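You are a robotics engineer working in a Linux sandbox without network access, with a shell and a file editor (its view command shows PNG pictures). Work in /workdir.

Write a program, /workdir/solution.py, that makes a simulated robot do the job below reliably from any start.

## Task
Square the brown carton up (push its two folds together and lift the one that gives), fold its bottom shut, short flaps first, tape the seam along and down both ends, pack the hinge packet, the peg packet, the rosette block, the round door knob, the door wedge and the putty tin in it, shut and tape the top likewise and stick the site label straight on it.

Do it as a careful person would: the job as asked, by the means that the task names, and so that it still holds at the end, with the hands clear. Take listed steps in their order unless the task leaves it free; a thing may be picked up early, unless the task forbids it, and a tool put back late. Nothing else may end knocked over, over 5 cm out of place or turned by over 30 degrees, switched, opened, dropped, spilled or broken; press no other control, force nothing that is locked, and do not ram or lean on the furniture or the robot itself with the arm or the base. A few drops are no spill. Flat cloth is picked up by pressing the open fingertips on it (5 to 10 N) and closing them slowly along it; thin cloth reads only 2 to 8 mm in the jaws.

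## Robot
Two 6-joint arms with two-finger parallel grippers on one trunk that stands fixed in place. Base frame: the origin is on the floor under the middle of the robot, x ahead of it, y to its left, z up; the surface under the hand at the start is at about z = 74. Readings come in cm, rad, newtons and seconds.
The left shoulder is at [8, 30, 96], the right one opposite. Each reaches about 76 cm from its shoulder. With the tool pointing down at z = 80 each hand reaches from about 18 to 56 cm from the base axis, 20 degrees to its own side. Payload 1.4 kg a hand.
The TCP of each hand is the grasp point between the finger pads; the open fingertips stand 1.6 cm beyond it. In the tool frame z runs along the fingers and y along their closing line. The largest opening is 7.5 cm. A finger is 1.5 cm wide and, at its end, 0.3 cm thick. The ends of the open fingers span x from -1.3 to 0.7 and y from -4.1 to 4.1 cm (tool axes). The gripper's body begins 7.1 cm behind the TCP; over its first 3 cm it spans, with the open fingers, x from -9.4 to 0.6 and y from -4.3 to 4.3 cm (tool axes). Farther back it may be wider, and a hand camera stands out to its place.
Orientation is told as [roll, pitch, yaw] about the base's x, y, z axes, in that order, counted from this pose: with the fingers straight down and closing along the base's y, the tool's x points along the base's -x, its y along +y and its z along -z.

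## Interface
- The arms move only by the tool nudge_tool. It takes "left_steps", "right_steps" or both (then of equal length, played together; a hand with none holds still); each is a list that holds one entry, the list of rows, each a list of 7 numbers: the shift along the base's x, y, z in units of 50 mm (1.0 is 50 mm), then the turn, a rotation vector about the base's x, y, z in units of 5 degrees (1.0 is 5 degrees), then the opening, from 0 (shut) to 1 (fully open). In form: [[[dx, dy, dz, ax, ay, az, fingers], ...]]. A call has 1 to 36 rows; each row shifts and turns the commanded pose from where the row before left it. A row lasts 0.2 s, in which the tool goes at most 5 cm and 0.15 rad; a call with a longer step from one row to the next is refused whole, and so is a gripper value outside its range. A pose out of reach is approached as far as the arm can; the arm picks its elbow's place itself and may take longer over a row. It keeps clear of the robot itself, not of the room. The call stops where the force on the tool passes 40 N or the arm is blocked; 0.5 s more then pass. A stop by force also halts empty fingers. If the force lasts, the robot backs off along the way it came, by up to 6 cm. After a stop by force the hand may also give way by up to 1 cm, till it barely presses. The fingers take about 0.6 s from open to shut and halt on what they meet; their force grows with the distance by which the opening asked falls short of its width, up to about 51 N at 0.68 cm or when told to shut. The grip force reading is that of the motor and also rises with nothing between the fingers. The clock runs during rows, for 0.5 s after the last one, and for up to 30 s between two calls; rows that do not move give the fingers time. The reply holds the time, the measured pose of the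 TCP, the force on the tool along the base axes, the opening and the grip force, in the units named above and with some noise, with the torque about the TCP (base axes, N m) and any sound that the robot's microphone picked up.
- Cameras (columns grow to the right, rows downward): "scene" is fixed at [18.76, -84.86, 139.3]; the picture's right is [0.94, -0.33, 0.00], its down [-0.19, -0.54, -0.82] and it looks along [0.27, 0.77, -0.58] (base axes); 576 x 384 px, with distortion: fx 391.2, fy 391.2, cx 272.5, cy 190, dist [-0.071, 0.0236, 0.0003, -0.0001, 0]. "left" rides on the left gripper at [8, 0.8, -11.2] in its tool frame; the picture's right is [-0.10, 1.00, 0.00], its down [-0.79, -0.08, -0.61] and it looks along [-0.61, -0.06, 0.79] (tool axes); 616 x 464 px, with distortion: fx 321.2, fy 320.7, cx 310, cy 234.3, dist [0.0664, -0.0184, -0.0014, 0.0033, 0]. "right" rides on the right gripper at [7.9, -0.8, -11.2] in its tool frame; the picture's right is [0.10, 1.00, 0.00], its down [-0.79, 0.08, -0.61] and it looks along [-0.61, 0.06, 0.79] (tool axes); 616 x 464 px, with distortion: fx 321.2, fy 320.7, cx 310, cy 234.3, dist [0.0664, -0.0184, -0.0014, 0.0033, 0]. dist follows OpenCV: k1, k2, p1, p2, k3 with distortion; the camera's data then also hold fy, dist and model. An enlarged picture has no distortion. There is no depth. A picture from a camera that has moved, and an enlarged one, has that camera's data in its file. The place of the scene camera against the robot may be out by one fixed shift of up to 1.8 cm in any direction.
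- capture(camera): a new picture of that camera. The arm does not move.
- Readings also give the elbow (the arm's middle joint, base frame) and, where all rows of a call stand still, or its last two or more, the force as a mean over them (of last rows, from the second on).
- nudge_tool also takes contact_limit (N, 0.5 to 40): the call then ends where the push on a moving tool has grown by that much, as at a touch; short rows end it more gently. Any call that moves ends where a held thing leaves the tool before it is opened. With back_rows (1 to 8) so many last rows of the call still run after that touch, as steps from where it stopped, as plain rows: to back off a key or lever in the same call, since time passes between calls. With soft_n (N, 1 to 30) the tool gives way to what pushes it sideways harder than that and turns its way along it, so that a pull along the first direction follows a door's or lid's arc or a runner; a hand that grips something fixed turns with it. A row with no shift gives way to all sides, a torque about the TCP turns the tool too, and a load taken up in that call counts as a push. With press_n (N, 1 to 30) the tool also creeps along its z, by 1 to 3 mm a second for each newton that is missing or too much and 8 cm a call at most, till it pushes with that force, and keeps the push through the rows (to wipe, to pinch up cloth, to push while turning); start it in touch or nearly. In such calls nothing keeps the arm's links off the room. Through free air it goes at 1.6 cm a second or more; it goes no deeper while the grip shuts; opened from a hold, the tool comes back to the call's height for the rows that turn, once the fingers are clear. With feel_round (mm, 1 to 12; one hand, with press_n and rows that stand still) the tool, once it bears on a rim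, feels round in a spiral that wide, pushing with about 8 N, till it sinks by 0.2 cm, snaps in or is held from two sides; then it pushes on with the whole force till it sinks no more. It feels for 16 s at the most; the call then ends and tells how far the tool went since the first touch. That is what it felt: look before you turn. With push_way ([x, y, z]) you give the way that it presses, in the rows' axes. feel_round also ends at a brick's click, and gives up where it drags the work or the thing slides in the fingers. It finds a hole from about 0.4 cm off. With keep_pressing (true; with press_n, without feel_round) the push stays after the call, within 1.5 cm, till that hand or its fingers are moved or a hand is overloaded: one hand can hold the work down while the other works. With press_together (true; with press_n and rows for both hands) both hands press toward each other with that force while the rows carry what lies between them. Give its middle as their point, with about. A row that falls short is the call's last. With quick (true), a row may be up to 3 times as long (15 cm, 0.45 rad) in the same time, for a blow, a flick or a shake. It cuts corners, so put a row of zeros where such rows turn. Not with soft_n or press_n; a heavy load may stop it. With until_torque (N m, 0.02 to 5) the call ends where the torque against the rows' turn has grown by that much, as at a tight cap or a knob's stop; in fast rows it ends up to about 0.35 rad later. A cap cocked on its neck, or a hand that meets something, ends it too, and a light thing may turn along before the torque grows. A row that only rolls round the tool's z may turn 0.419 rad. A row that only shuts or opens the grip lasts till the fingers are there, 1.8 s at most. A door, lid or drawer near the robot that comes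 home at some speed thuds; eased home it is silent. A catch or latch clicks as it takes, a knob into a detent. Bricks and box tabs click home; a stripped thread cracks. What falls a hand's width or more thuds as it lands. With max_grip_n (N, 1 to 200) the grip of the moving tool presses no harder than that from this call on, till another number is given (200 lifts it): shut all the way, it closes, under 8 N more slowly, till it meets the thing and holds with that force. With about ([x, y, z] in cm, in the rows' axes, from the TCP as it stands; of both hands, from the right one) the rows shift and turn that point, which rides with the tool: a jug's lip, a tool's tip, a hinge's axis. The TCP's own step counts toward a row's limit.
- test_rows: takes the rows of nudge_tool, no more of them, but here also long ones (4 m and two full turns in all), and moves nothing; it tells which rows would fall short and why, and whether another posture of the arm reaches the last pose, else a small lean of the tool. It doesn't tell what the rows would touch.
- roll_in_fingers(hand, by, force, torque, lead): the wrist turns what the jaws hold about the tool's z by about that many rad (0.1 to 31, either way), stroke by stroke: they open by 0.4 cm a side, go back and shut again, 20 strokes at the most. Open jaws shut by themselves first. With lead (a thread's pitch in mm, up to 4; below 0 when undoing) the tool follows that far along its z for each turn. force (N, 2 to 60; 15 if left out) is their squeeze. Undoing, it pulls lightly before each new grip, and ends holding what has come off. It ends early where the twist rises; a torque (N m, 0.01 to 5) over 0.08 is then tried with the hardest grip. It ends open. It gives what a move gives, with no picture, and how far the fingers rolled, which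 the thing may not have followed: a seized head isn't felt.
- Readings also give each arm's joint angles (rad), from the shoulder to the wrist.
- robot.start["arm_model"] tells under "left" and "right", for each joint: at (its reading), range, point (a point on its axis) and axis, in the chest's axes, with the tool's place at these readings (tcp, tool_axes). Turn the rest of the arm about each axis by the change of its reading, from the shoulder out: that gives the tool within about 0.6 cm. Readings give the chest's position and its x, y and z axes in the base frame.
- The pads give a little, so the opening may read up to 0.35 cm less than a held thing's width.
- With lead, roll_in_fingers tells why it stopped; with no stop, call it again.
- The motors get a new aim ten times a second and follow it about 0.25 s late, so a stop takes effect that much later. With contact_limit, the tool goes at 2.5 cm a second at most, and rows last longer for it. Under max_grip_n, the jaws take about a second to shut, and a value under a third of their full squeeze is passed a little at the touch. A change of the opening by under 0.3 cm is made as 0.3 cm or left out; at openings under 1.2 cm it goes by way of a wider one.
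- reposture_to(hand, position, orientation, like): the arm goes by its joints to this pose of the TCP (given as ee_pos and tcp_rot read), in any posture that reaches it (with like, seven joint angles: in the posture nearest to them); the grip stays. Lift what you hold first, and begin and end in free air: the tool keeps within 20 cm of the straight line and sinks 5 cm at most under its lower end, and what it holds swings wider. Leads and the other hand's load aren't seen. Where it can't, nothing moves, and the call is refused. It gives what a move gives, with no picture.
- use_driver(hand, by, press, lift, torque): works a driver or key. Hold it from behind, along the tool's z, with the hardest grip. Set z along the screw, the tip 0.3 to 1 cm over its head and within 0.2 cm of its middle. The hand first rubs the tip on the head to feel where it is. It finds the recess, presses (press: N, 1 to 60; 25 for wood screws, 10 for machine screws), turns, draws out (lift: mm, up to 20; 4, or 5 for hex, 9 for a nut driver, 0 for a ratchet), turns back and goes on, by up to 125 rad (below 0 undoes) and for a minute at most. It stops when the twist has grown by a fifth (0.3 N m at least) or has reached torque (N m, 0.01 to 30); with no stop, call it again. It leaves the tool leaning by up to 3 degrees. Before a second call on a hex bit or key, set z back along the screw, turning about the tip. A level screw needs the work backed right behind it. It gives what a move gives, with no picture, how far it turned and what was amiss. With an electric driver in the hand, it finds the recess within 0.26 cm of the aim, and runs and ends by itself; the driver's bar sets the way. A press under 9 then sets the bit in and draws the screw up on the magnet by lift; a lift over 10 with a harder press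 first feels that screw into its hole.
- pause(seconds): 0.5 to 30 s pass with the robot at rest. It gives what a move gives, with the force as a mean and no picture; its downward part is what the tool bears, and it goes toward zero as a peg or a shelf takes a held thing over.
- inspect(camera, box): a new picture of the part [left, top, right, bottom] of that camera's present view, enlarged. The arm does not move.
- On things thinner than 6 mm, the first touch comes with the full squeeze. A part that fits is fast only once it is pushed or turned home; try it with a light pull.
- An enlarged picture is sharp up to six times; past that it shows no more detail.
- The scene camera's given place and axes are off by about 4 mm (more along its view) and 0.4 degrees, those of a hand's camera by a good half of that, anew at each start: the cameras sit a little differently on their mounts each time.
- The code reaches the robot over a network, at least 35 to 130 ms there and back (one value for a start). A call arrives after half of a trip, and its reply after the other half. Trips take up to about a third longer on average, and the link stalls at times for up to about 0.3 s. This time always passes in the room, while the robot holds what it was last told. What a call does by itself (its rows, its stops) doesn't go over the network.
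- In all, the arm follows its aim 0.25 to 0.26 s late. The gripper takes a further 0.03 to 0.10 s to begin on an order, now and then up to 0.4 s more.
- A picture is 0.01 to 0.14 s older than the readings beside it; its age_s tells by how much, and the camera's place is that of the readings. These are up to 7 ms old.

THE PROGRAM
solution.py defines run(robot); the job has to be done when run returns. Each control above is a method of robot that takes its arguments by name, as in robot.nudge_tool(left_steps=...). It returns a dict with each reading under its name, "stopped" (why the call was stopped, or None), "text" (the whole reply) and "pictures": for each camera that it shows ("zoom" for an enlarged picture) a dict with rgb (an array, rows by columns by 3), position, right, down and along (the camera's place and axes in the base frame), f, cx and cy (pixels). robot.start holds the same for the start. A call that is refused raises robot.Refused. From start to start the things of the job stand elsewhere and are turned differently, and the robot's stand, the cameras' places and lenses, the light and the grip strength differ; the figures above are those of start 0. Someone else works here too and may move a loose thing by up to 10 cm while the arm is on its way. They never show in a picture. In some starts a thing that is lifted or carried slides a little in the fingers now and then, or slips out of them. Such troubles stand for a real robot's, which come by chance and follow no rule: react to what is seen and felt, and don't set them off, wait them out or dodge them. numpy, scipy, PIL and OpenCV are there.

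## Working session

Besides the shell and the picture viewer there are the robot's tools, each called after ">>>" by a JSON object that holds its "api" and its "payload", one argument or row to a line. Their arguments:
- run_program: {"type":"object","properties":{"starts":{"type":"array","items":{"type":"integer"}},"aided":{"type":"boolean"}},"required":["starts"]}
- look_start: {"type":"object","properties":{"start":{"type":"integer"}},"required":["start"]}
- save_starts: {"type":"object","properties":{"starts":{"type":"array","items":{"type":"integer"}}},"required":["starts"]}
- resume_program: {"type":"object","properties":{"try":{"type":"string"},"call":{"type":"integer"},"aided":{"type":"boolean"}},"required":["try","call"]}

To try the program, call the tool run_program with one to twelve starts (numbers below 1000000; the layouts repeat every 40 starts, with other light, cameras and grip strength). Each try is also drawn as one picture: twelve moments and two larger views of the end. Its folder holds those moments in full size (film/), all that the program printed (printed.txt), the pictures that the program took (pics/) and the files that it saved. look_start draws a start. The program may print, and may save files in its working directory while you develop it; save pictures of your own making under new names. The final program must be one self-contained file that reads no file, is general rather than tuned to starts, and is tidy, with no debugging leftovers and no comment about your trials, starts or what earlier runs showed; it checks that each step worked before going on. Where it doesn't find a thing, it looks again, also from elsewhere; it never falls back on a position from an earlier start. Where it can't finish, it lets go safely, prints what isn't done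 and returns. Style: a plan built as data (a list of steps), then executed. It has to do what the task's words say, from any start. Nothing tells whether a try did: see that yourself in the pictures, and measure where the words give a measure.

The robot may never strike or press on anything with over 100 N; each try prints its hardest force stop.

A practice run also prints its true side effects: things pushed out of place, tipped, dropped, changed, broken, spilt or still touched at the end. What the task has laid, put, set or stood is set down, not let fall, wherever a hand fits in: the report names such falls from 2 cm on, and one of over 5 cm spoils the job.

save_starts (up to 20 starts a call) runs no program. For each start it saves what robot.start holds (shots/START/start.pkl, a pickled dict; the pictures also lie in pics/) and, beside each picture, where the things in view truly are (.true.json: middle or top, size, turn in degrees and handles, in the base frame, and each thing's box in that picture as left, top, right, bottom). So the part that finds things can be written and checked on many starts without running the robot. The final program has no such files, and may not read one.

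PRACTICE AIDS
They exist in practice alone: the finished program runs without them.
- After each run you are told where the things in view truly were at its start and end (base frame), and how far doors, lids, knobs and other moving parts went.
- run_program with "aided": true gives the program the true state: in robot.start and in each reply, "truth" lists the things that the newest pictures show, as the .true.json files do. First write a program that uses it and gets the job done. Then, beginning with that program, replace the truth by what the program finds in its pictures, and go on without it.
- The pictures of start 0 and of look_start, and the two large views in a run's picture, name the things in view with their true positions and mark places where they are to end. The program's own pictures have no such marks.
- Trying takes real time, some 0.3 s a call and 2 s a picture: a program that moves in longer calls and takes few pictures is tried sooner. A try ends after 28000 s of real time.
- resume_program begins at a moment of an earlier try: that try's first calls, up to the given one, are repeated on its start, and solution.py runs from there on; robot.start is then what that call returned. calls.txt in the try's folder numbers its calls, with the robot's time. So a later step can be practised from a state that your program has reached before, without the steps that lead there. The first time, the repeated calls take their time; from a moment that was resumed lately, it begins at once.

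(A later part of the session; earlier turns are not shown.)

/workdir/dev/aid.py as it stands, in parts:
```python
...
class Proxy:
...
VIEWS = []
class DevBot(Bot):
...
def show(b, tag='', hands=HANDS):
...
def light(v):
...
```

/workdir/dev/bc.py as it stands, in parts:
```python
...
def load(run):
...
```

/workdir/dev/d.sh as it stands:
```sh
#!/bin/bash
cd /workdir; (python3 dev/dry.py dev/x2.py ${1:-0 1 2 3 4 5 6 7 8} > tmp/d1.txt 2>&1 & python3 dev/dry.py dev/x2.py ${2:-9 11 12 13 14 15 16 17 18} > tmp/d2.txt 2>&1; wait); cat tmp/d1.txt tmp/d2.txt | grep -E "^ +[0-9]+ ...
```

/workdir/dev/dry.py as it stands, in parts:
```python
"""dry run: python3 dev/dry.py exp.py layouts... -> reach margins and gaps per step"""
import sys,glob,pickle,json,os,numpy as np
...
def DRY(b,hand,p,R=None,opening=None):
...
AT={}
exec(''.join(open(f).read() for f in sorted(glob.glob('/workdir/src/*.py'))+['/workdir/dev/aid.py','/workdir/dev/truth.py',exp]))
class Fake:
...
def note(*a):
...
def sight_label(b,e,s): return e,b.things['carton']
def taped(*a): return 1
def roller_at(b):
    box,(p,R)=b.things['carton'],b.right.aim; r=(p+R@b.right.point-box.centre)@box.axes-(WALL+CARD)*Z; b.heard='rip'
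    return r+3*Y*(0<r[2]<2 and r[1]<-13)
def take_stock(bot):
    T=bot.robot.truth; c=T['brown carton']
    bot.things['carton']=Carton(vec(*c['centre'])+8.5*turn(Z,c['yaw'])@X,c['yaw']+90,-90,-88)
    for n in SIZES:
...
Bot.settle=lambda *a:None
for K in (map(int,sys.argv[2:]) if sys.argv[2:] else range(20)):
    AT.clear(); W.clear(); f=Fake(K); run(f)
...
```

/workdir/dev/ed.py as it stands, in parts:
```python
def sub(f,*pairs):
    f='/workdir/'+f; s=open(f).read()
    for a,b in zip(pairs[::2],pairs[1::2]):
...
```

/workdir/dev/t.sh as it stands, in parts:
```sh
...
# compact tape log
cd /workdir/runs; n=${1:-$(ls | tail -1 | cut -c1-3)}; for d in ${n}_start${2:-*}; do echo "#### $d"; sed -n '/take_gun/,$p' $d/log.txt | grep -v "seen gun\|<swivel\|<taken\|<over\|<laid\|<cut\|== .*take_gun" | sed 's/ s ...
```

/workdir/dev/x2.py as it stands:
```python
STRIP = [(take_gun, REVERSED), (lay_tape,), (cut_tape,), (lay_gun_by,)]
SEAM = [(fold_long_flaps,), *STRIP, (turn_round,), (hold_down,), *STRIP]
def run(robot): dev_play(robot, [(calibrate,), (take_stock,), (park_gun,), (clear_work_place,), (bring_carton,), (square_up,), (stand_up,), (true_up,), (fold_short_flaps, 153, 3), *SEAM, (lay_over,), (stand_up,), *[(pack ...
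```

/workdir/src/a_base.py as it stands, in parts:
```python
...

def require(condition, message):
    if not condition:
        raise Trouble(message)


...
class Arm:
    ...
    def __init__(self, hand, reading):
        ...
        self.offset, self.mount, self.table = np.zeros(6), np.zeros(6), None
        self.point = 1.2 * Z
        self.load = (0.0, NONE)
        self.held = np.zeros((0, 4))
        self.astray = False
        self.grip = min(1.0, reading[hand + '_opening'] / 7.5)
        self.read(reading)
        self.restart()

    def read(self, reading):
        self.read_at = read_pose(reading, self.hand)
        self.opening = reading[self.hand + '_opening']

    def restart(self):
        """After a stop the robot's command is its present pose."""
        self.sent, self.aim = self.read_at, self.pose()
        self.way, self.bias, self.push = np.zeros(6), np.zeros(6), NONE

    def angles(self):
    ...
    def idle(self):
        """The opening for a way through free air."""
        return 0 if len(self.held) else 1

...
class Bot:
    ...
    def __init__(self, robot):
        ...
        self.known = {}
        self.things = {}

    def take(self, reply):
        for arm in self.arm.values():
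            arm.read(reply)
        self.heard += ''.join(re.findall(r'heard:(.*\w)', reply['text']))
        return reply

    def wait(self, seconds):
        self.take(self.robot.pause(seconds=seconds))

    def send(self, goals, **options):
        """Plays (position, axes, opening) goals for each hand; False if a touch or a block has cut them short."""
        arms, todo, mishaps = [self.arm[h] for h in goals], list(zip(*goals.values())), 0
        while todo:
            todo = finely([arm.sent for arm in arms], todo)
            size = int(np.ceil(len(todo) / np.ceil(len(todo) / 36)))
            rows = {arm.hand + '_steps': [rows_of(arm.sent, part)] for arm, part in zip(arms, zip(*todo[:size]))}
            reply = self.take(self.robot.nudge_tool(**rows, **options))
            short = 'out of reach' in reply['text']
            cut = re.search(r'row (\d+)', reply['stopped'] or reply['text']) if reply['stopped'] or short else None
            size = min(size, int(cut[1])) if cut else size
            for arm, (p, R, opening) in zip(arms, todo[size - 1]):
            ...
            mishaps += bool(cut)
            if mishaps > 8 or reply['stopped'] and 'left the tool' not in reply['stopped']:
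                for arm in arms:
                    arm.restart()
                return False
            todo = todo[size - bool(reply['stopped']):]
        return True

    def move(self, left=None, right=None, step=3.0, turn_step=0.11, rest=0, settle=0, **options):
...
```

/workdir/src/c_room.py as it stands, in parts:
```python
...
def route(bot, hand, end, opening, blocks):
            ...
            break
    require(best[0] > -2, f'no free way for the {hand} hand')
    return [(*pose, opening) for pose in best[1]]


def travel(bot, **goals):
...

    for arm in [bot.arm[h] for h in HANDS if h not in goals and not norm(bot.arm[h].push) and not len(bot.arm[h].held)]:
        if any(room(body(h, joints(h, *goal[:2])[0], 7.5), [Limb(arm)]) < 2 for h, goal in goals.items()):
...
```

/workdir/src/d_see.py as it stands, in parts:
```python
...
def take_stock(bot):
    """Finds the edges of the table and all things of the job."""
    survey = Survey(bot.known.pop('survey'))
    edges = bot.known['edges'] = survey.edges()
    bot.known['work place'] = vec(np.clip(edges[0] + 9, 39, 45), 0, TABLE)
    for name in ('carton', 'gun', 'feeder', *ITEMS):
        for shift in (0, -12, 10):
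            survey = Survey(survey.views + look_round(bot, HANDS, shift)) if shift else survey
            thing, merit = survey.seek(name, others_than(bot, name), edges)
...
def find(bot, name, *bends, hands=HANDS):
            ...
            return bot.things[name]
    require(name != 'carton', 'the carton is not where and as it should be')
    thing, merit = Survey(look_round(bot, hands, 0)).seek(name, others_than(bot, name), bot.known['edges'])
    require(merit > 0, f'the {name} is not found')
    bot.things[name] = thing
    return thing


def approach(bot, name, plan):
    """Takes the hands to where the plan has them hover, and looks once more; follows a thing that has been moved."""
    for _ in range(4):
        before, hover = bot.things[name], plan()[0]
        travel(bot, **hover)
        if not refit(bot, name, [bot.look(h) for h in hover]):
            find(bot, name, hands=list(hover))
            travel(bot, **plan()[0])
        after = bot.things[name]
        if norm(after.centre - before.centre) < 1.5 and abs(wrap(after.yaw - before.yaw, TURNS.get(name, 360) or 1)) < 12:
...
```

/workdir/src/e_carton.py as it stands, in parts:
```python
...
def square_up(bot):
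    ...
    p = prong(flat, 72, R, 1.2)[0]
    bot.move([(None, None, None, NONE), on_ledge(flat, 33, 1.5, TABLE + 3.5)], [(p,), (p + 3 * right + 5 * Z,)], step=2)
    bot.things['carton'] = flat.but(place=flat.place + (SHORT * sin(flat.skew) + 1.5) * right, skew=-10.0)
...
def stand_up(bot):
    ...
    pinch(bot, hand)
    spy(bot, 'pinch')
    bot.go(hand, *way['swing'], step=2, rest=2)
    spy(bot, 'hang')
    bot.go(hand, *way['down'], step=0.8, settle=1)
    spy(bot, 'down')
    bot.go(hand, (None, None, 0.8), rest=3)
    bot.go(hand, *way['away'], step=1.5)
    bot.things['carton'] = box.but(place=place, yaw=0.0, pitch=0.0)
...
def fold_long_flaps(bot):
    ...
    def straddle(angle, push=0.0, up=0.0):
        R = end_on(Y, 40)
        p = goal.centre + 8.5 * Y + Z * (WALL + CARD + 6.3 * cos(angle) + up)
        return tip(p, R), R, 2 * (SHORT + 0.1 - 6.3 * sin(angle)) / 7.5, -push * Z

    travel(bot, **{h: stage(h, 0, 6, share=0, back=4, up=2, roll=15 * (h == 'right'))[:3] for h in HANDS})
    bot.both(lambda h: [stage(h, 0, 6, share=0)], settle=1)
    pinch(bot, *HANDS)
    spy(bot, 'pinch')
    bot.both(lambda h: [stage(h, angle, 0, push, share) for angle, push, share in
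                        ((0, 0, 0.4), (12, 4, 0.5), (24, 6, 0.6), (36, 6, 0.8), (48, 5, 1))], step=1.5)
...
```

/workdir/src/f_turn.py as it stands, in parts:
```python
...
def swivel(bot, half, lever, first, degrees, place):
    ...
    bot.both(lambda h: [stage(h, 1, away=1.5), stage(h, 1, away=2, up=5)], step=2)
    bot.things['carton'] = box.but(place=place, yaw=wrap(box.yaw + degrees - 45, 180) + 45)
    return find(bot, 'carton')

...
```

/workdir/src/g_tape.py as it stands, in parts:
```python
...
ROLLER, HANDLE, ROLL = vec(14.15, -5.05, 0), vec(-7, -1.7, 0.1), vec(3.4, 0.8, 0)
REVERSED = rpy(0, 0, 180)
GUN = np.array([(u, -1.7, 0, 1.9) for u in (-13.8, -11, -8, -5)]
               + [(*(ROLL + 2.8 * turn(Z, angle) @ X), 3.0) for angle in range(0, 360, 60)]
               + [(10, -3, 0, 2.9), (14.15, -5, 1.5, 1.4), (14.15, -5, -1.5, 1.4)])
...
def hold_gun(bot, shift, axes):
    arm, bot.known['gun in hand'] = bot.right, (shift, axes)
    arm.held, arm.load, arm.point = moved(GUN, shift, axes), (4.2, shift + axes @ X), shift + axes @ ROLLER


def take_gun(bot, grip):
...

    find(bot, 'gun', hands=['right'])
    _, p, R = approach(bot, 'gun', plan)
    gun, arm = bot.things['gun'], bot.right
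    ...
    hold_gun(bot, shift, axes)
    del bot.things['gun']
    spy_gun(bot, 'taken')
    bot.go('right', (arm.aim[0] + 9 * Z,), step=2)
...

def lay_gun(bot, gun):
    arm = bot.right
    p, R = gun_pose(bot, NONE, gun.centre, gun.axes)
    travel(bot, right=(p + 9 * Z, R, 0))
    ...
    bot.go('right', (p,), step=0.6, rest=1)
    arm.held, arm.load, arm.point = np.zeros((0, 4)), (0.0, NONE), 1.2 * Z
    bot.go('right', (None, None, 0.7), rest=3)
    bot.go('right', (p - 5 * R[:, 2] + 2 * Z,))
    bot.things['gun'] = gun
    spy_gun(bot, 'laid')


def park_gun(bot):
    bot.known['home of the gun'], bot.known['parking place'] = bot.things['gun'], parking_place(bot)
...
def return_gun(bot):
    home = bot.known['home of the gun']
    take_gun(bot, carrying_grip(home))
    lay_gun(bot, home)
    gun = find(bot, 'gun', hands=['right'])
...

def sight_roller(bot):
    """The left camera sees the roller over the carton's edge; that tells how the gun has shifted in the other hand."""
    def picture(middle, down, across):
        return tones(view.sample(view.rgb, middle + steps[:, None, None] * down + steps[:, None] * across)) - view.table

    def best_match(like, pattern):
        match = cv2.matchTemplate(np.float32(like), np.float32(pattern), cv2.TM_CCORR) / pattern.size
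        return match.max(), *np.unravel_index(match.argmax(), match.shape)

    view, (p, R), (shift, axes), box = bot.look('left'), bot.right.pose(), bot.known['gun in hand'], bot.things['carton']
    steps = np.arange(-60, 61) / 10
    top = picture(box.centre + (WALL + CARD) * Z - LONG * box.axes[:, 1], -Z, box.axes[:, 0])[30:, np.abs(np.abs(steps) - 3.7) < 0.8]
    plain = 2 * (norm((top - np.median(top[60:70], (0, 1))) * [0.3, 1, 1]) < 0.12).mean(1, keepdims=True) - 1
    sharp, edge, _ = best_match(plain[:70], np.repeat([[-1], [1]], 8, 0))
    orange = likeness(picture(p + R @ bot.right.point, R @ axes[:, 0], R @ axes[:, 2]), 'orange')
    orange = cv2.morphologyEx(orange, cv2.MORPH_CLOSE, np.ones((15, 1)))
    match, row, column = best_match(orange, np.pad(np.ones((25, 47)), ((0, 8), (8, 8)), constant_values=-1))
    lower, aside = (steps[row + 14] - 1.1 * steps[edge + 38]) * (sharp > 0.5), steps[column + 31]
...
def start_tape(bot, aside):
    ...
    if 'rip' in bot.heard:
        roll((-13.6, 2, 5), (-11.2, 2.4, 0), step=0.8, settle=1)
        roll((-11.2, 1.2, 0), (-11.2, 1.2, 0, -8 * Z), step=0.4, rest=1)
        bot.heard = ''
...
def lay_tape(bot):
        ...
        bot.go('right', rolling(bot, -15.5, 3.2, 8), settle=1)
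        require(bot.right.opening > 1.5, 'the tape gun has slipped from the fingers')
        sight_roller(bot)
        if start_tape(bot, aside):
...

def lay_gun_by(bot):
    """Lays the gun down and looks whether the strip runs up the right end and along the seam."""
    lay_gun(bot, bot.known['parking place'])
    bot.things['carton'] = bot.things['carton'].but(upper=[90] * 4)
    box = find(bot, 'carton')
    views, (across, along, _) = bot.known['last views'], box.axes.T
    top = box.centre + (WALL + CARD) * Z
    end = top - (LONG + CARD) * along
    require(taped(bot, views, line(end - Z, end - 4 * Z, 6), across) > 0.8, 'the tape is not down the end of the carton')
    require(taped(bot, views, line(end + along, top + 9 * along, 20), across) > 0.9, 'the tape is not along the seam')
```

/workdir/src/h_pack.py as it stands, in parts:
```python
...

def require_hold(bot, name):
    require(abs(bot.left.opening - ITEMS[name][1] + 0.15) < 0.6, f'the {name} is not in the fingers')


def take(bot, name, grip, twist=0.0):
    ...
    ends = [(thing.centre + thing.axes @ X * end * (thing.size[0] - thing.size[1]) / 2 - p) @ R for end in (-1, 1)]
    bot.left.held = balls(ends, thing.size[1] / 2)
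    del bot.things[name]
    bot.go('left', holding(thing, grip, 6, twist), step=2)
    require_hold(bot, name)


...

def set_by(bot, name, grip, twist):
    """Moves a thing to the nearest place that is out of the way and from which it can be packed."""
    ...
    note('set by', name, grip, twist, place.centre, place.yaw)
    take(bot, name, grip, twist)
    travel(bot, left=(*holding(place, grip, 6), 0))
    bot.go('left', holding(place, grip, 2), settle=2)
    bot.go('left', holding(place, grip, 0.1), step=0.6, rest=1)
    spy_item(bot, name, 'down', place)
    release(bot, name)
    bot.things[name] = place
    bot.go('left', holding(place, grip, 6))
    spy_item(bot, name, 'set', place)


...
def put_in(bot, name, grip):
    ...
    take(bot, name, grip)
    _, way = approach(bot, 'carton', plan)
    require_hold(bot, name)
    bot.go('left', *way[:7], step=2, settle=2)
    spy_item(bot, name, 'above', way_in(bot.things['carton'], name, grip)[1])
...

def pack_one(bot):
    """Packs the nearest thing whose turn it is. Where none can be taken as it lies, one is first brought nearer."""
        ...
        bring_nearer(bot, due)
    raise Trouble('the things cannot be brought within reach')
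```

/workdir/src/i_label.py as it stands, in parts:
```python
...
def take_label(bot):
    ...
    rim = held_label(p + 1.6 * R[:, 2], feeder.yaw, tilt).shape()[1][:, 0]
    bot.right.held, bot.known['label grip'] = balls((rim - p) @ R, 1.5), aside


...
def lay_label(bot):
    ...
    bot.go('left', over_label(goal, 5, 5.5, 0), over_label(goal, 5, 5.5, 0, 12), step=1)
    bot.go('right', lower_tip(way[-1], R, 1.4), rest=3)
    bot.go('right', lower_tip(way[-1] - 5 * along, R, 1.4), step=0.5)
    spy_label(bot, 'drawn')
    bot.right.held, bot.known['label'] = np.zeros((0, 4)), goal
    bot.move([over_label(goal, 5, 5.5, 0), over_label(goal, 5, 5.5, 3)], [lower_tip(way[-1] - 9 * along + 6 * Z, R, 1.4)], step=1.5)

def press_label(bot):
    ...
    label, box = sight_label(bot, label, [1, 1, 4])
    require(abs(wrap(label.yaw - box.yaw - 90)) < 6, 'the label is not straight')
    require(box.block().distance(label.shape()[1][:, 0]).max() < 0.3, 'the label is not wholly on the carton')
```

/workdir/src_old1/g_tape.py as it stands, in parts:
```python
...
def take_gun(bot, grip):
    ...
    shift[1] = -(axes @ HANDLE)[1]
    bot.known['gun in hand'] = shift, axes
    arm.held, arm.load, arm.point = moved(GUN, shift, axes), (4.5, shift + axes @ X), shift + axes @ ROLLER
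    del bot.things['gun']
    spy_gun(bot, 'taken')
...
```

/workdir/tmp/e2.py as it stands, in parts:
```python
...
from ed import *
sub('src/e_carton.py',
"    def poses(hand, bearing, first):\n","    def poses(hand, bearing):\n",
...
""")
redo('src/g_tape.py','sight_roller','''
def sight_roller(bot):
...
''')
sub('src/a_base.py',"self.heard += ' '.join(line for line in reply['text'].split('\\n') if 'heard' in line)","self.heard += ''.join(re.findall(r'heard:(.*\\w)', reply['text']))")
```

```bash
cd /workdir && grep -h "left the tool" runs/*/log.txt | sed 's/t=[0-9]*//' | cut -c1-260 | sort | uniq -c | sort -rn | head -12; grep -l "left the tool" runs/*/log.txt | tr '\n' ' '; for s in 3 9 12; do echo "## $s"; grep -B3 -A4 "left the tool" runs/092_start$s/log.txt | cut -c1-220 | tail -9; done; cat src/d_fit.py | sed -n '/^class Merit/,$p'
```

```text
      1    !! stops so far: 2, the hardest at 40 N | stopped in row 5 (right hand): the held thing left the tool; the commanded pose is now the measured one || stopped: stopped in row 5 (right hand): the held thing left the tool; the commanded pose is now the measured
      1    !!  stopped in row 8 (right hand): the held thing left the tool; the commanded pose is now the measured one || stopped in row 8 (right hand): the held thing left the tool; the commanded pose is now the measured one
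      1    !!  heard: thud, thud, thud | stopped in row 21 (right hand): the held thing left the tool; the commanded pose is now the measured one || stopped in row 21 (right hand): the held thing left the tool; the commanded pose is now the measured one
      1    !!  heard: thud | stopped in row 7 (right hand): the held thing left the tool; the commanded pose is now the measured one || stopped in row 7 (right hand): the held thing left the tool; the commanded pose is now the measured one
      1    !!  heard: thud | stopped in row 5 (left hand): the held thing left the tool; the commanded pose is now the measured one || stopped in row 5 (left hand): the held thing left the tool; the commanded pose is now the measured one
runs/015_start0/log.txt runs/071_start1/log.txt runs/092_start12/log.txt runs/092_start3/log.txt runs/092_start9/log.txt ## 3
[  0.22 -15.68   2.69]
   <roll> t=352  centre err [ 1.1 -0.  -0.3] rot [-0.  1.  0.] roller [ -1.2 -15.7  -7.1] P [ 1.  0. -1.] xy=[37.4 -3.8] yaw=3 skew=-2 up=[95 90 90 90] lo=[0 0 0 0]
[ -1.08 -15.05  -5.97]
   !! t=354 heard: thud | stopped in row 7 (right hand): the held thing left the tool; the commanded pose is now the measured one || stopped in row 7 (right hand): the held thing left the tool; the commanded pose is now 
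   <roll> t=355 STALE centre err [3.6 6.3 2.3] rot [ 1. -8.  9.] roller [ -1.9 -15.7  -7.1] P [-3. -0. -1.] xy=[37.4 -3.8] yaw=3 skew=-2 up=[95 90 89 87] lo=[0 0 0 2]
[ 1.   -7.67 -0.13]
   <roll> t=358 STALE centre err [9.3 3.3 2.1] rot [ 1. -6.  2.] roller [ -1.3 -15.7  -7.1] P [ 1.  1. -4.] xy=[37.4 -3.8] yaw=3 skew=-2 up=[95 90 89 86] lo=[0 0 0 2]
[  1.24 -12.76   3.15]
## 9
   seen gun [ 40.  -43.4] 69 m=0.03[ 0.25  0.71 40.46] | err [ 0.2 -0.1] 2
   <taken> t=284  centre err [0.  0.2 0. ] rot [-0.  0.  0.]
== 10 take_gun t=286.1 call=139 cpu=2
   !! t=292 heard: thud, thud, thud | stopped in row 21 (right hand): the held thing left the tool; the commanded pose is now the measured one || stopped in row 21 (right hand): the held thing left the tool; the commande
FAILED in 11 lay_tape t=294 Trouble('the tape gun has slipped from the fingers')  | require:29 < lay_tape:1714
[fail] t=294 l p=[41.3  4.5 94.4] dp=[ 0.5 -0.1 -0. ] dR=[ 1. -1.  1.] P=[  0.7   0.2 -17.5] op=4.73 q=[ 28  22  90  46  58 -54] lag=[0 7 6 4 6 0]
[fail] t=294 r p=[ 38.4 -26.6 118.6] dp=[ 0.4 -0.   1.7] dR=[ 1. -4. -0.] P=[-0.8  0.5 -3. ] op=0.0 q=[ 12 -43 133  -4 104   8] lag=[0 0 1 1 0 0]
## 12
   seen door wedge [55.  20.3] -90 m=0.16[ 0.7   0.7  19.55] | err [0.4 0. ] 0
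[low] t=118 l p=[55.5 21.8 76.3] dp=[0.5 0.1 0.1] dR=[-0. -1. -0.] P=[-0.4 -0.2 -0.6] op=7.5 q=[  8  62  60  55  70 -82] lag=[ 0  1  0 -1 -1 -1]
   <shut> t=120 door   err [ 0.1 -0.1] dz 0.0 yaw -1 tilt 0 op 3.5
   !! t=124 heard: thud | stopped in row 5 (left hand): the held thing left the tool; the commanded pose is now the measured one || stopped in row 5 (left hand): the held thing left the tool; the commanded pose is now th
   <down> t=133 door   err [  7.3 -27.4] dz 0.0 yaw -111 tilt 0 op 0.0
FAILED in 3 clear_work_place t=133 Trouble('the door wedge is not in the fingers')  | require:29 < require_hold:1841 < release:1868 < set_by:1893 < bring_nearer:1953 < clear_work_place:1961
[fail] t=133 l p=[44.9 48.1 76.6] dp=[0.4 0.1 0.3] dR=[ 1. -1.  0.] P=[ 0.  -0.1 -0. ] op=0.0 q=[-25  39 103  16  90   0] lag=[ 0  1  1 -1  0  1]
[fail] t=133 r p=[ 22.1 -69.6  83.4] dp=[ 0.2 -0.6  0.3] dR=[-2. -1.  0.] P=[ 0.4  0.2 -0.5] op=5.28 q=[ -73   41   82   60   61 -101] lag=[ 0 -1 -1  1  1 -1]
class Merit(float):
    def __new__(cls, edges, paint, length):
        merit = float.__new__(cls, min(edges - 0.22, (paint - 0.45) / 2, (length - 8) / 40) + 0.1 * (edges + paint - 1))
        merit.parts = np.round([edges, paint, length], 2)
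        return merit


def fit(thing, views, spread, others=(), paint=1.0):
    """Shifts, turns and bends a thing, by about the given spreads, till it best suits the pictures.

    Returns it with its merit, which is above 0 where enough of its outline shows as edges and of its faces in their paint.
    """
    probe, chance, spread = Probe(thing), np.random.default_rng(1), np.r_[spread, np.zeros(8 - len(spread))]
    free, others = np.flatnonzero(spread), [other.shape()[0] for other in others]
    crowd = chance.normal(size=(2000, 8)) * spread * chance.choice([0.2, 0.5, 1], (2000, 1))
    best = crowd[0] = np.zeros(8)
    for blur in np.geomspace(np.clip(spread[0] / 3, 0.6, 1.6), 0.1, 13):
        now, change = thing.varied(best), crowd - best
        base = probe.points(now)
        terms, ways, unit_ = [np.ones(len(crowd))], [base], np.zeros(8)
        for k in free:
            if k < 2:
                terms, ways, unit_[k] = terms + [change[:, k]], ways + [0 * base + np.eye(3)[k]], 1
            else:
                half, whole = (probe.points(now.varied(np.eye(8)[k] * angle)) - base for angle in (20, 40))
                sine, bow = np.tensordot(np.linalg.inv([[sin(a), 1 - cos(a)] for a in (20, 40)]), [half, whole], 1)
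                terms, ways = terms + [sin(change[:, k]), 1 - cos(change[:, k])], ways + [sine, bow]
                unit_[k] = 90 / max(norm(sine).max(), 2.0)
        points = np.tensordot(np.float32(terms).T, np.float32(ways), 1)
        edges, faces, totals = np.zeros((len(crowd), 2)), np.zeros(len(crowd)), np.full(3, 1e-6)
        for view in views:
            on_edges, on_faces, outline = probe.weights(now, view, others)
            strokes, spots = np.flatnonzero(on_edges), np.flatnonzero(on_faces * paint)
            if len(strokes):
                met, suited = probe.test(view, points, blur, strokes, spots)
                weights = np.column_stack([on_edges, on_edges * outline])[strokes]
                edges, faces, totals = edges + met @ weights, faces + suited @ on_faces[spots], totals + [*weights.sum(0), on_faces.sum()]
        score = edges[:, 0] / totals[0] + paint * faces / totals[2] - 0.004 * ((crowd[:, free] / spread[free]) ** 2).sum(1)
        order = np.argsort(-score)
        best, merit = crowd[order[0]], Merit(edges[order[0], 1] / totals[1], (1 + faces[order[0]] / totals[2]) / 2, totals[1])
        steps = chance.normal(size=(300, 8)) * (chance.random((300, 8)) < 0.55) * unit_ * blur * chance.choice([0.3, 0.8, 2], (300, 1))
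        steps[:, 4:] += chance.normal(size=(300, 4)) * spread[4:] * (chance.random((300, 4)) < 0.08)
        crowd = np.vstack([crowd[order[:10]], crowd[order[np.int32(chance.exponential(40 * blur, 300)) % 300]] + steps])
    return thing.varied(best), merit
```

```bash
cd /workdir && cat > tmp/p1.py <<'EOF'
import sys; sys.path.insert(0,'/workdir/dev')
from ed import *
sub('src/a_base.py',
'''def require(condition, message):
    if not condition:
        raise Trouble(message)
''','''class Doubt(Trouble):
    """A result does not look right, but the rest of the job can go on."""


def require(condition, message, kind=Trouble):
    if not condition:
        raise kind(message)
''',
'''        self.point = 1.2 * Z
        self.load = (0.0, NONE)
        self.held = np.zeros((0, 4))
        self.astray = False
        self.grip = min(1.0, reading[hand + '_opening'] / 7.5)
        self.read(reading)
        self.restart()
''','''        self.astray = False
        self.grip = min(1.0, reading[hand + '_opening'] / 7.5)
        self.read(reading)
        self.restart()
        self.hold(None)

    def hold(self, name, spheres=(), load=(0.0, NONE), point=1.2 * Z):
        """Notes what the hand holds: the spheres that fill it, its weight and middle, and its work point, in tool axes."""
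        self.holds, self.width, self.load, self.point = name, self.opening, load, point
        self.held = np.reshape(spheres, (-1, 4))
''',
"return 0 if len(self.held) else 1","return 0 if self.holds else 1",
'''        self.things = {}

    def take(self, reply):
        for arm in self.arm.values():
            arm.read(reply)
        self.heard += ''.join(re.findall(r'heard:(.*\\w)', reply['text']))
        return reply
''','''        self.things = {}
        self.lost = {}

    def take(self, reply):
        """Takes in the readings and sounds of a reply, and notes where a held thing has slipped out."""
        self.heard += ''.join(re.findall(r'heard:(.*\\w)', reply['text']))
        for arm in self.arm.values():
            arm.read(reply)
        for arm in self.arm.values():
            if arm.holds and (f'({arm.hand} hand): the held thing left' in reply['text'] or arm.opening < arm.width / 2 - 0.05):
                name, self.lost[arm.holds] = arm.holds, arm.pose()[0] + arm.pose()[1] @ arm.load[1]
                arm.hold(None)
                self.halt(reply)
                raise Trouble(f'the {name} has slipped from the fingers')
        return reply

    def halt(self, reply):
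        for arm in self.arm.values():
            if not norm(arm.push) or arm.hand in self.moving:
                arm.astray |= not reply['stopped']
                arm.restart()
''')
EOF
echo
```

```text
(no output)
```

```bash
cd /workdir && cp -r src tmp/src_092 && cat > tmp/p1.py <<'EOF'
import sys; sys.path.insert(0,'/workdir/dev')
from ed import *
sub('src/a_base.py',
'''def require(condition, message):
    if not condition:
        raise Trouble(message)
''','''class Doubt(Trouble):
    """A result does not look right, but the rest of the job can go on."""


def require(condition, message, kind=Trouble):
    if not condition:
        raise kind(message)
''',
'''        self.point = 1.2 * Z
        self.load = (0.0, NONE)
        self.held = np.zeros((0, 4))
        self.astray = False
        self.grip = min(1.0, reading[hand + '_opening'] / 7.5)
        self.read(reading)
        self.restart()
''','''        self.grip = min(1.0, reading[hand + '_opening'] / 7.5)
        self.read(reading)
        self.sent, self.astray = self.read_at, False
        self.restart()
        self.hold(None)

    def hold(self, name, spheres=(), load=(0.0, NONE), point=1.2 * Z):
        """Notes what the hand holds: the spheres that fill it, its weight and middle, and its work point, in tool axes."""
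        self.holds, self.width, self.load, self.point = name, self.opening, load, point
        self.held = np.reshape(spheres, (-1, 4))

    def has_lost(self, text):
        return self.holds and (f'({self.hand} hand): the held thing left' in text or self.opening < self.width / 2 - 0.05)
''',
'''        """After a stop the robot's command is its present pose."""
        self.sent, self.aim = self.read_at, self.pose()
        self.way, self.bias, self.push = np.zeros(6), np.zeros(6), NONE
''','''        self.aim, self.way, self.bias, self.push = self.pose(), np.zeros(6), np.zeros(6), NONE
''',
"return 0 if len(self.held) else 1","return 0 if self.holds else 1",
'''        self.things = {}

''','''        self.things = {}
        self.lost = {}

''',
'''            if mishaps > 8 or reply['stopped'] and 'left the tool' not in reply['stopped']:
                for arm in arms:
                    arm.restart()
                return False
            todo = todo[size - bool(reply['stopped']):]
        return True
''','''            emptied = [arm for arm in self.arm.values() if arm.has_lost(reply['text'])]
            if emptied or mishaps > 8 or reply['stopped'] and 'left the tool' not in reply['stopped']:
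                for arm in arms:
                    arm.restart()
                for arm in emptied:
                    self.lose(arm)
                return False
            todo = todo[size - bool(reply['stopped']):]
        return True

    def lose(self, arm):
        """Notes where a thing has slipped out of a hand."""
        name, (p, R) = arm.holds, arm.pose()
        self.lost[name] = p + R @ arm.load[1]
        arm.hold(None)
        raise Trouble(f'the {name} has slipped from the fingers')
''')
sub('src/c_room.py',"not len(bot.arm[h].held)]","not bot.arm[h].holds]","require(best[0] > -2,","require(best[0] > -3,")
sub('src/d_see.py',
"    survey = Survey(bot.known.pop('survey'))\n","    survey = Survey(bot.known['survey'])\n",
"""        for shift in (0, -12, 10):
            survey =""","""        bot.things.pop(name, None)
        for shift in (0, -12, 10):
            survey =""")
redo('src/d_see.py','refit','''
def carton_states(bot, bends):
    """How the carton may be: as planned, with the flaps in question more or less open, or as it was before the step."""
    planned, before = bot.things['carton'], bot.known['carton before']
    yield planned
    for state in (planned, before):
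        for first in [k for k, bend in ((0, 'short flaps'), (2, 'long flaps')) if bend in bends and state.pitch == 0]:
            for pair in ((55, 55), (20, 20), (20, 80), (80, 20)):
                yield state.but(upper=np.r_[state.upper[:first], pair, np.minimum(state.upper[first + 2:], 10)])
    yield before


def refit(bot, name, views, bends=()):
    """Looks for a thing where it is expected and, since it may have been moved, round about. True if it is there."""
    others, turns, fits = others_than(bot, name), bool(TURNS.get(name, 1)), []
    for guess in carton_states(bot, bends) if name == 'carton' else [bot.things[name]]:
        give = sum((BENDS[bend] for bend in bends), np.r_[0, 4 * (guess.upper < 80)] * (guess.skew > -80)) if name == 'carton' else []
        fits += [best_fit([guess], views, np.r_[shift, shift, angle * turns, give], others) for shift, angle in ((1.5, 6), (5, 16))]
        thing, merit = max(fits, key=lambda found: found[1])
        if merit > 0.13:
            break
    seen(bot, name, thing, merit, views)
    found = merit > (0.05 if name == 'carton' and thing.skew > -80 else 0)
    if found:
        bot.things[name], bot.known['last views'] = thing, views
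    return found
''')
sub('src/d_see.py','''    require(name != 'carton', 'the carton is not where and as it should be')
    thing, merit = Survey(look_round(bot, hands, 0)).seek(name, others_than(bot, name), bot.known['edges'])
    require(merit > 0, f'the {name} is not found')
    bot.things[name] = thing
    return thing
''','''    require(name != 'carton', 'the carton is not where and as it should be')
    return search(bot, name, hands)


def search(bot, name, hands):
    """Looks for a thing all over the table."""
    views = []
    for shift in (0, -12):
        views += look_round(bot, hands, shift)
        thing, merit = Survey(views).seek(name, others_than(bot, name), bot.known['edges'])
        seen(bot, name, thing, merit, views)
        if merit > 0:
            bot.things[name] = thing
            return thing
    raise Trouble(f'the {name} is not found')
''')
sub('src/e_carton.py',
"on_ledge(flat, 33, 1.5, TABLE + 3.5)], [(p,), (p + 3 * right + 5 * Z,)], step=2)",
"on_ledge(flat, 33, 1.5, TABLE + 3.5), on_ledge(flat, 33, 2, TABLE + 12)],\n             [(p,), (p + 3 * right + 5 * Z,)], step=2)",
"    spy(bot, 'pinch')\n    bot.go(hand, *way['swing'], step=2, rest=2)","    spy(bot, 'pinch')\n    bot.arm[hand].hold('carton')\n    bot.go(hand, *way['swing'], step=2, rest=2)",
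"    bot.go(hand, (None, None, 0.8), rest=3)\n","    bot.arm[hand].hold(None)\n    bot.go(hand, (None, None, 0.8), rest=3)\n",
"p = goal.centre + 8.5 * Y + Z * (WALL + CARD + 6.3 * cos(angle) + up)","p = goal.centre + vec(-1.2, 8.5, WALL + CARD + 6.3 * cos(angle) + up)",
'''    travel(bot, **{h: stage(h, 0, 6, share=0, back=4, up=2, roll=15 * (h == 'right'))[:3] for h in HANDS})
    bot.both(lambda h: [stage(h, 0, 6, share=0)], settle=1)
''','''    start = dict(zip(HANDS, np.clip(box.upper[2:], 0, 50)))
    opening = 6 - max(start.values()) / 25
    travel(bot, **{h: stage(h, start[h], opening, share=0, back=4, up=2, roll=max(start[h], 15 * (h == 'right')))[:3] for h in HANDS})
    bot.both(lambda h: [stage(h, start[h], opening, share=0)], settle=1)
''',
"stage(h, angle, 0, push, share) for angle, push, share in","stage(h, max(angle, start[h]), 0, push, share) for angle, push, share in")
sub('src/f_turn.py',"yaw=wrap(box.yaw + degrees - 45, 180) + 45)\n    return find(bot, 'carton')","yaw=box.yaw + degrees)\n    find(bot, 'carton')")
redo('src/f_turn.py','turn_round','''
def swap_ends(bot):
    """From now on the carton counts as straight when it has been turned end for end."""
    bot.things['carton'] = bot.things['carton'].but(yaw=bot.things['carton'].yaw - 180)


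def set_straight(bot):
    """Turns and slides the shut carton till it stands straight at the taping place."""
    place = taping_place(bot)
    for _ in range(5):
        box = bot.things['carton']
        if abs(box.yaw) < 11 and norm(box.place - place) < 4:
            return
        if box.yaw < -100:
            swivel(bot, SHORT, 8, box.yaw + 180, -80 - box.yaw, place)
        else:
            swivel(bot, LONG, 5.5, box.yaw + 90, -box.yaw, place)
    raise Trouble('the carton does not come to stand straight')
''')
sub('src/g_tape.py',
'''    arm, bot.known['gun in hand'] = bot.right, (shift, axes)
    arm.held, arm.load, arm.point = moved(GUN, shift, axes), (4.2, shift + axes @ X), shift + axes @ ROLLER
''','''    bot.known['gun in hand'] = shift, axes
    bot.right.hold('gun', moved(GUN, shift, axes), (4.2, shift + axes @ X), shift + axes @ ROLLER)
''',
"    find(bot, 'gun', hands=['right'])\n    _, p, R = approach","    _, p, R = approach",
"    del bot.things['gun']\n","    bot.known.setdefault('home of the gun', bot.things['gun'])\n    del bot.things['gun']\n",
"    arm.held, arm.load, arm.point = np.zeros((0, 4)), (0.0, NONE), 1.2 * Z\n","    bot.right.hold(None)\n    bot.things['gun'] = gun\n",
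"    bot.things['gun'] = gun\n    spy_gun(bot, 'laid')","    spy_gun(bot, 'laid')",
"def lay_gun(bot, gun):\n    arm = bot.right\n","def lay_gun(bot, gun):\n",
"    take_gun(bot, carrying_grip(home))\n","    fetch_gun(bot, carrying_grip(home))\n",
"roll((-13.6, 2, 5), (-11.2, 2.4, 0), step=0.8, settle=1)","roll((-13.6, 2, 5), (-10, 2.4, 0), step=0.8, settle=1)",
"roll((-11.2, 1.2, 0), (-11.2, 1.2, 0, -8 * Z), step=0.4, rest=1)","roll((-10, 1.2, 0), (-10, 1.2, 0, 1.5 * along - 8 * Z), step=0.4, rest=1)",
"        require(bot.right.opening > 1.5, 'the tape gun has slipped from the fingers')\n","")
redo('src/g_tape.py','park_gun','''
def gun_room(bot, gun, grip):
    """The room and reach, as one figure, that the hand has for taking the gun from a place or laying it there."""
    poses = [hold_of(gun, grip, up) for up in (0, 8)]
    return min(20 * reach('right', poses), *(clearance(bot, 'right', pose, 6, blocks_of(bot, 'gun'), -1) for pose in poses))


def park_gun(bot):
    """Takes the gun from wherever it lies to its parking place."""
    gun = find(bot, 'gun', hands=['right'])
    if 'parking place' not in bot.known:
        bot.known['parking place'] = parking_place(bot)
    place = bot.known['parking place']
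    options = [carrying_grip(gun)] + [rpy(roll, pitch, yaw) for roll in (0, 15, -15) for pitch in (-12, -35, 0, 20) for yaw in (0, 180)]
    take_gun(bot, max(options, key=lambda grip: min(0.5, gun_room(bot, gun, grip), gun_room(bot, place, grip))))
    lay_gun(bot, place)


def fetch_gun(bot, grip):
    """Takes the gun by a given grip; where it has come to lie badly for that, it is first parked anew."""
    gun = find(bot, 'gun', hands=['right'])
    if gun_room(bot, gun, grip) < 0 and norm(hold_of(gun, grip)[0] - hold_of(bot.known['parking place'], grip)[0]) > 3:
        park_gun(bot)
    take_gun(bot, grip)
''')
redo('src/g_tape.py','sight_roller','''
def sight_roller(bot):
    """The left camera sees the gun's roller; that tells how the gun has shifted in the other hand."""
    view, (p, R), (shift, axes) = bot.look('left'), bot.right.pose(), bot.known['gun in hand']
    steps, (down, _, across) = np.arange(-60, 61) / 10, (R @ axes).T
    grid = p + R @ bot.right.point + steps[:, None, None] * down + steps[:, None] * across
    orange = likeness(tones(view.sample(view.rgb, grid)) - view.table, 'orange')
    orange = cv2.morphologyEx(np.float32(orange), cv2.MORPH_CLOSE, np.ones((15, 1)))
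    pattern = np.pad(np.ones((25, 47), np.float32), ((0, 8), (8, 8)), constant_values=-1)
    match = cv2.matchTemplate(orange, pattern, cv2.TM_CCORR) / pattern.size
    row, column = np.unravel_index(match.argmax(), match.shape)
    lower, aside = steps[row + 14] - CAMERA_DROOP, steps[column + 31]
    note('   sight', match.max(), lower, aside); spy_gun(bot, 'sight'); note(roller_at(bot))
    if match.max() > 0.4:
        F = turn(axes[:, 1], -np.degrees(aside / (ROLLER - HANDLE)[0]))
        hold_gun(bot, F @ shift + lower * axes[:, 0], F @ axes)
''')
sub('src/g_tape.py',"REVERSED = rpy(0, 0, 180)\n","REVERSED = rpy(0, 0, 180)\nCAMERA_DROOP = 1.2\n")
redo('src/g_tape.py','lay_gun_by','''
def lay_gun_by(bot):
    lay_gun(bot, bot.known['parking place'])


def check_strip(bot):
    """Looks whether the strip runs up the right end and along the seam."""
    box = find(bot, 'carton', 'long flaps')
    require(min(box.upper[2:]) > 75, 'the long flaps have sprung open')
    box = bot.things['carton'] = box.but(upper=[90] * 4)
    views, (across, along, _) = bot.known['last views'], box.axes.T
    top = box.centre + (WALL + CARD) * Z
    end = top - (LONG + CARD) * along
    note('taped', taped(bot, views, line(end - Z, end - 4 * Z, 6), across), taped(bot, views, line(end + along, top + 9 * along, 20), across))
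    #require(taped(bot, views, line(end - Z, end - 4 * Z, 6), across) > 0.8, 'the tape is not down the end of the carton', Doubt)
    #require(taped(bot, views, line(end + along, top + 9 * along, 20), across) > 0.9, 'the tape is not along the seam', Doubt)
''')
sub('src/h_pack.py',
"    bot.left.held = balls(ends, thing.size[1] / 2)\n","    bot.left.hold(name, balls(ends, thing.size[1] / 2))\n    bot.known['taken'] = grip, thing.varied([0, 0, twist])\n",
"    bot.go('left', holding(thing, grip, 6, twist), step=2)\n    require_hold(bot, name)\n","    bot.go('left', holding(thing, grip, 6, twist), step=2)\n",
"    require_hold(bot, name)\n    bot.left.held = np.zeros((0, 4))\n","    bot.left.hold(None)\n",
'''    take(bot, name, grip, twist)
    travel(bot, left=(*holding(place, grip, 6), 0))
    bot.go('left', holding(place, grip, 2), settle=2)
    bot.go('left', holding(place, grip, 0.1), step=0.6, rest=1)
    spy_item(bot, name, 'down', place)
    release(bot, name)
    bot.things[name] = place
    bot.go('left', holding(place, grip, 6))
    spy_item(bot, name, 'set', place)
''','''    take(bot, name, grip, twist)
    set_down(bot, grip, place)
''',
'def set_by(','''def set_down(bot, grip, place):
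    travel(bot, left=(*holding(place, grip, 6), 0))
    bot.go('left', holding(place, grip, 2), settle=2)
    bot.go('left', holding(place, grip, 0.1), step=0.6, rest=1)
    spy_item(bot, place.name, 'down', place)
    release(bot, place.name)
    bot.things[place.name] = place
    bot.go('left', holding(place, grip, 6))


def set_by(''',
"    _, way = approach(bot, 'carton', plan)\n    require_hold(bot, name)\n","    _, way = approach(bot, 'carton', plan)\n",
"def pack_one(bot):","def pack_one(bot):",
"    raise Trouble('the things cannot be brought within reach')\n","    raise Trouble('the things cannot be brought within reach')\n")
sub('src/i_label.py',
"    bot.right.held, bot.known['label grip'] = balls((rim - p) @ R, 1.5), aside\n","    bot.right.hold('label', balls((rim - p) @ R, 1.5))\n    bot.known['label grip'] = aside\n",
"    bot.go('right', lower_tip(way[-1], R, 1.4), rest=3)\n","    bot.right.hold(None)\n    bot.known['label'] = goal\n    bot.go('right', lower_tip(way[-1], R, 1.4), rest=3)\n",
"    bot.right.held, bot.known['label'] = np.zeros((0, 4)), goal\n","",
"'the label is not straight')","'the label is not straight', Doubt)","'the label is not wholly on the carton')","'the label is not wholly on the carton', Doubt)")
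open('/workdir/src/y_mend.py','w').write('''

# ---------------------------------------------------------------- putting things right after trouble

def withdraw(bot, arm):
    """Takes the push off a hand and draws it back along its fingers, then upward till it is clear of all things."""
    (p, R), opening = arm.aim, max(arm.grip, 0.25) * (not arm.holds)
    way = [(p - 3 * R[:, 2] * (not arm.holds) + up * Z, R) for up in range(1, 25, 2)]
    way = [pose for pose in way if joints(arm.hand, *pose)[1] > -0.05]
    free = [clearance(bot, arm.hand, pose, 7.5 * opening, blocks_of(bot), -1) > 2 for pose in [(p, R), *way]]
    bot.go(arm.hand, (None, None, opening, NONE), rest=2)
    if way and not free[0]:
        bot.go(arm.hand, *way[:(free + [True]).index(True)], step=1.5)


def let_go(bot):
    """Sets down what the hands hold and takes them clear of the work."""
    bot.wait(1)
    for name, place in bot.lost.items():
        if name in SIZES:
            bot.things[name] = Thing((24, 24, 30) if name == 'gun' else (12, 12, 8), place, name=name)
    for arm in (bot.right, bot.left):
        if arm.holds in ('carton', 'label'):
            arm.hold(None)
        withdraw(bot, arm)
    if bot.right.holds:
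        lay_gun_by(bot)
    if bot.left.holds:
        set_down(bot, *bot.known['taken'])
    travel(bot, **{h: (*posture(h, REST), 1) for h in HANDS})


def recover(bot):
    """Frees the hands, then finds out how the carton stands and where anything that has slipped out lies."""
    let_go(bot)
    for name in list(bot.lost):
        if name in SIZES:
            search(bot, name, HANDS)
        del bot.lost[name]
    if 'carton' in bot.things:
        find(bot, 'carton', *BENDS if bot.things['carton'].pitch == 0 else ['skew'])
''')
open('/workdir/src/z_plan.py','w').write('''

# ---------------------------------------------------------------- the plan

def always(bot):
    return True


def flat(bot):
    return bot.things['carton'].skew < -30 and lying(bot)


def lying(bot):
    return bot.things['carton'].pitch != 0


def closed_end_up(bot):
    return not lying(bot) and bot.things['carton'].lower[0] < 45


def short_flaps_up(bot):
    return min(bot.things['carton'].upper[:2]) < 80 and max(bot.things['carton'].upper[2:]) < 30


def long_flaps_up(bot):
    return min(bot.things['carton'].upper[2:]) < 75


def unheld(bot):
    return not norm(bot.left.push)


def label_not_laid(bot):
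    return 'label' not in bot.known


def shut_and_tape(end, depth, hold):
    """The stages for one end of the carton; its short flaps are bent to `depth` degrees for `hold` seconds."""
    strip = [(long_flaps_up, fold_long_flaps), (unheld, set_straight), (unheld, hold_down), (always, fetch_gun, REVERSED),
             (always, lay_tape), (always, cut_tape), (always, lay_gun_by), (always, check_strip)]
    return [(f'fold the {end} shut and tape its seam', [(short_flaps_up, fold_short_flaps, depth, hold), *strip]),
            ('turn the carton round', [(always, swap_ends)]),
            (f'tape the {end} down its other end', strip)]


# Each stage is an aim and its steps; each step is a condition, an action and the action's arguments.
PLAN = [
    ('calibrate the arms and cameras', [(always, calibrate)]),
    ('find the things', [(always, take_stock)]),
    ('lay the tape gun ready', [(always, park_gun)]),
    ('clear the work place', [(always, clear_work_place)]),
    ('square the carton up', [(flat, bring_carton), (flat, square_up), (lying, stand_up), (always, true_up)]),
    *shut_and_tape('bottom', 153, 3),
    ('turn the carton over', [(closed_end_up, lay_over), (lying, stand_up)]),
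    *[(f'pack thing {number + 1} of {len(ITEMS)}', [(always, pack_one)]) for number in range(len(ITEMS))],
    *shut_and_tape('top', 138, 30),
    ('stick the label on', [(label_not_laid, take_label), (label_not_laid, lay_label), (always, press_label)]),
    ('put the tape gun back', [(always, make_room_for_gun), (always, return_gun)]),
]
ATTEMPTS = 4


def carry_out(bot, aim, steps):
    """Runs a stage; after trouble it puts things right and begins anew. Returns the trouble that remains, if any."""
    trouble = None
    for _ in range(ATTEMPTS):
        try:
            if trouble:
                print(f'Trying again to {aim}: {trouble}.')
                recover(bot)
            for condition, action, *arguments in steps:
                if condition(bot):
                    bot.known['carton before'] = bot.things.get('carton')
                    action(bot, *arguments)
            return None
        except (Trouble, bot.robot.Refused) as error:
            trouble = error
    return trouble


def run(robot):
    bot, undone = Bot(robot), []
    for number, (aim, steps) in enumerate(PLAN):
        trouble = carry_out(bot, aim, steps)
        if trouble:
            undone.append(f'{aim} ({trouble})')
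            if not isinstance(trouble, Doubt):
                undone += [later for later, _ in PLAN[number + 1:]]
                break
    try:
        let_go(bot)
    except (Trouble, robot.Refused) as trouble:
        undone.append(f'take the hands clear ({trouble})')
    print('Not done: ' + '; '.join(undone) + '.' if undone else 'The carton is packed, taped and labelled.')
''')
redo('dev/aid.py','dev_play','''
class Stop(BaseException): pass
def dev_play(robot, plan, attempts=3):
    global ATTEMPTS, recover
    ATTEMPTS = attempts
    P = Proxy(robot); b = DevBot(P); first = [0]; snaps = {}
    if P.t > .2:
        found = [(abs(t - P.t) + sum(norm(v['at'][h] - b.arm[h].read_at[0]) for h in HANDS), -i, t, f)
                 for i, f in enumerate(sorted(glob.glob('/workdir/runs/*/index.pkl'))) for t, v in pickle.load(open(f, 'rb')).items()]
        gap, _, t, f = min(found); S = pickle.load(open(f.replace('index', 'state'), 'rb'))[t]
        note('resumed', f, t, gap, S['name'])
        for h in HANDS: b.arm[h].__dict__.update(S['arms'][h])
        b.known, first[0], P.calls, P.truth = S['known'], S['k'] + 1, S['call'], {**S['truth'], **P.truth}
        b.things, b.lost = S['things'], S.get('lost', {})
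        first[0] = globals().get('FIRST', first[0]); b.known['mend'] = S['name'].startswith('FAILED')
    def snap(k, name):
        known = {n: v for n, v in b.known.items() if n not in ('survey', 'last views')}
        snaps[P.t] = copy.deepcopy(dict(at={h: b.arm[h].read_at[0] for h in HANDS}, arms={h: b.arm[h].__dict__ for h in HANDS}, known=known, things=b.things, lost=b.lost, k=k, name=name, call=P.last, truth=P.truth))
    def wrap_step(k, step, k0):
        def action(b, *args):
            b.known['tag'] = step.__name__; t0 = time.process_time(); first[0] = 0
            try: step(b, *args)
            except Exception as e:
                note('FAILED in', k, step.__name__, 't=%.0f call=%d' % (P.t, P.last), repr(e), '' if isinstance(e, Trouble) else traceback.format_exc()[-600:], '|', ' < '.join(f'{f.name}:{f.lineno}' for f in traceback.extract_tb(e.__traceback__)[:0:-1]))
                if DRY: builtins.print('FAILED in', step.__name__, traceback.format_exc()[-700:] if not isinstance(e, Trouble) else e); raise Stop
                snap(k0[0] - 1, 'FAILED ' + step.__name__); show(b, 'fail'); P.capture(camera='scene')
                if not isinstance(e, (Trouble, P.Refused)) or P.t > globals().get('LIMIT', 3000): raise Stop
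                raise
            note(f'== {k} {step.__name__} t={P.t:.1f} call={P.last} cpu={time.process_time() - t0:.0f}')
            if DRY: DRY(b, None, step.__name__)
            elif k >= 0: snap(k, step.__name__)
        return action
    k, k0, plain = 0, [0], recover; recover = wrap_step(-1, plain, k0)
    try:
        for aim, steps in plan:
            k0[0] = k; wrapped = [((lambda b, c=c, i=k + i: i >= first[0] and c(b)), wrap_step(k + i, a, k0), *args) for i, (c, a, *args) in enumerate(steps)]
            k += len(steps)
            if k <= first[0]: continue
            if b.known.pop('mend', False): wrapped.insert(0, (lambda b, once=[1]: once and once.pop(), recover))
            trouble = carry_out(b, aim, wrapped)
            if trouble:
                note('GAVE UP', aim, repr(trouble))
                if not isinstance(trouble, Doubt): break
        else: wrap_step(k, let_go, k0)(b); note('ALL DONE')
    except (Stop, Trouble): pass
    recover = plain
    if not DRY:
        pickle.dump(snaps, open('state.pkl', 'wb')); pickle.dump({t: dict(at=v['at']) for t, v in snaps.items()}, open('index.pkl', 'wb'))
        pickle.dump(dict(views=[light(v) for v in VIEWS], truth=P.truth, offset={h: b.arm[h].offset for h in HANDS}), open('views.pkl', 'wb'))
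''')
open('/workdir/dev/x2.py','w').write("def run(robot): dev_play(robot, PLAN)\n")
sub('dev/dry.py',"def taped(*a): return 1\n","def taped(*a): return 1\n_cut=cut_tape\ndef cut_tape(b):\n    b.go('right',rolling(b,14.6,1.5,10),rolling(b,14.6,-3,10)); b.heard='snap'; _cut(b)\nPLAN=[(a,[(c,cut_tape if s is _cut else globals()[s.__name__],*r) for c,s,*r in st]) for a,st in PLAN]\nArm.has_lost=lambda *a:False\n",
"for K in (map","PLAN=[(a,[(c,globals()[s.__name__],*r) for c,s,*r in st]) for a,st in PLAN]\nfor K in (map")
EOF
python3 tmp/p1.py && dev/b.sh dev/x2.py && grep -n "flat\b" src/z_plan.py | head -3 && time N=60 dev/d.sh "0 3 5 7" "4 9 12 14"
```

```text
9:def flat(bot):
52:    ('square the carton up', [(flat, bring_carton), (flat, square_up), (lying, stand_up), (always, true_up)]),
  7 bring_carton: platform -0.5 l [23. 10. 81.] Ltravel:24<approach
  7 fold_long_flaps: margin -0.06 l [36. 12. 96.] q=[  5.  37.  90.  91.  13. -77.] Lfold_long_flaps:34
FAILED in press_label Traceback (most recent call last):
FAILED in press_label Traceback (most recent call last):
FAILED in press_label Traceback (most recent call last):
FAILED in press_label Traceback (most recent call last):
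FAILED in press_label Traceback (most recent call last):
FAILED in press_label Traceback (most recent call last):
FAILED in press_label Traceback (most recent call last):
FAILED in press_label Traceback (most recent call last):
  0 lay_gun_by: gun -3.3 r [ 23. -49.  77.] Llay_gun:8
  3 lay_gun_by: gun -3.3 r [ 45. -58.  77.] Llay_gun:8
  5 lay_gun_by: gun -3.3 r [ 24. -54.  77.] Llay_gun:8
  7 lay_gun_by: gun -3.3 r [ 50. -50.  77.] Llay_gun:8
  4 lay_gun_by: gun -3.3 r [ 17. -58.  77.] Llay_gun:8
  9 lay_gun_by: gun -3.3 r [ 41. -49.  77.] Llay_gun:8
  12 lay_gun_by: gun -3.3 r [ 28. -33.  77.] Llay_gun:8
  12 lay_gun_by: gun -3.3 r [ 28. -33.  77.] Llay_gun:8
  14 lay_gun_by: gun -3.3 r [ 43. -61.  77.] Llay_gun:8
  12 pack_one: platform 0.7 l [28. 28. 76.] Ltake:10
TypeError: require() takes 2 positional arguments but 3 were given
TypeError: require() takes 2 positional arguments but 3 were given
TypeError: require() takes 2 positional arguments but 3 were given
TypeError: require() takes 2 positional arguments but 3 were given
TypeError: require() takes 2 positional arguments but 3 were given
TypeError: require() takes 2 positional arguments but 3 were given
TypeError: require() takes 2 positional arguments but 3 were given
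TypeError: require() takes 2 positional arguments but 3 were given
  9 square_up: arms 0.5 Lsquare_up:30
  4 take_label: gun 0.3 r [ 37. -45.  82.] Ltake_label:21
real	1m22.489s
user	2m32.198s
sys	0m0.405s
```

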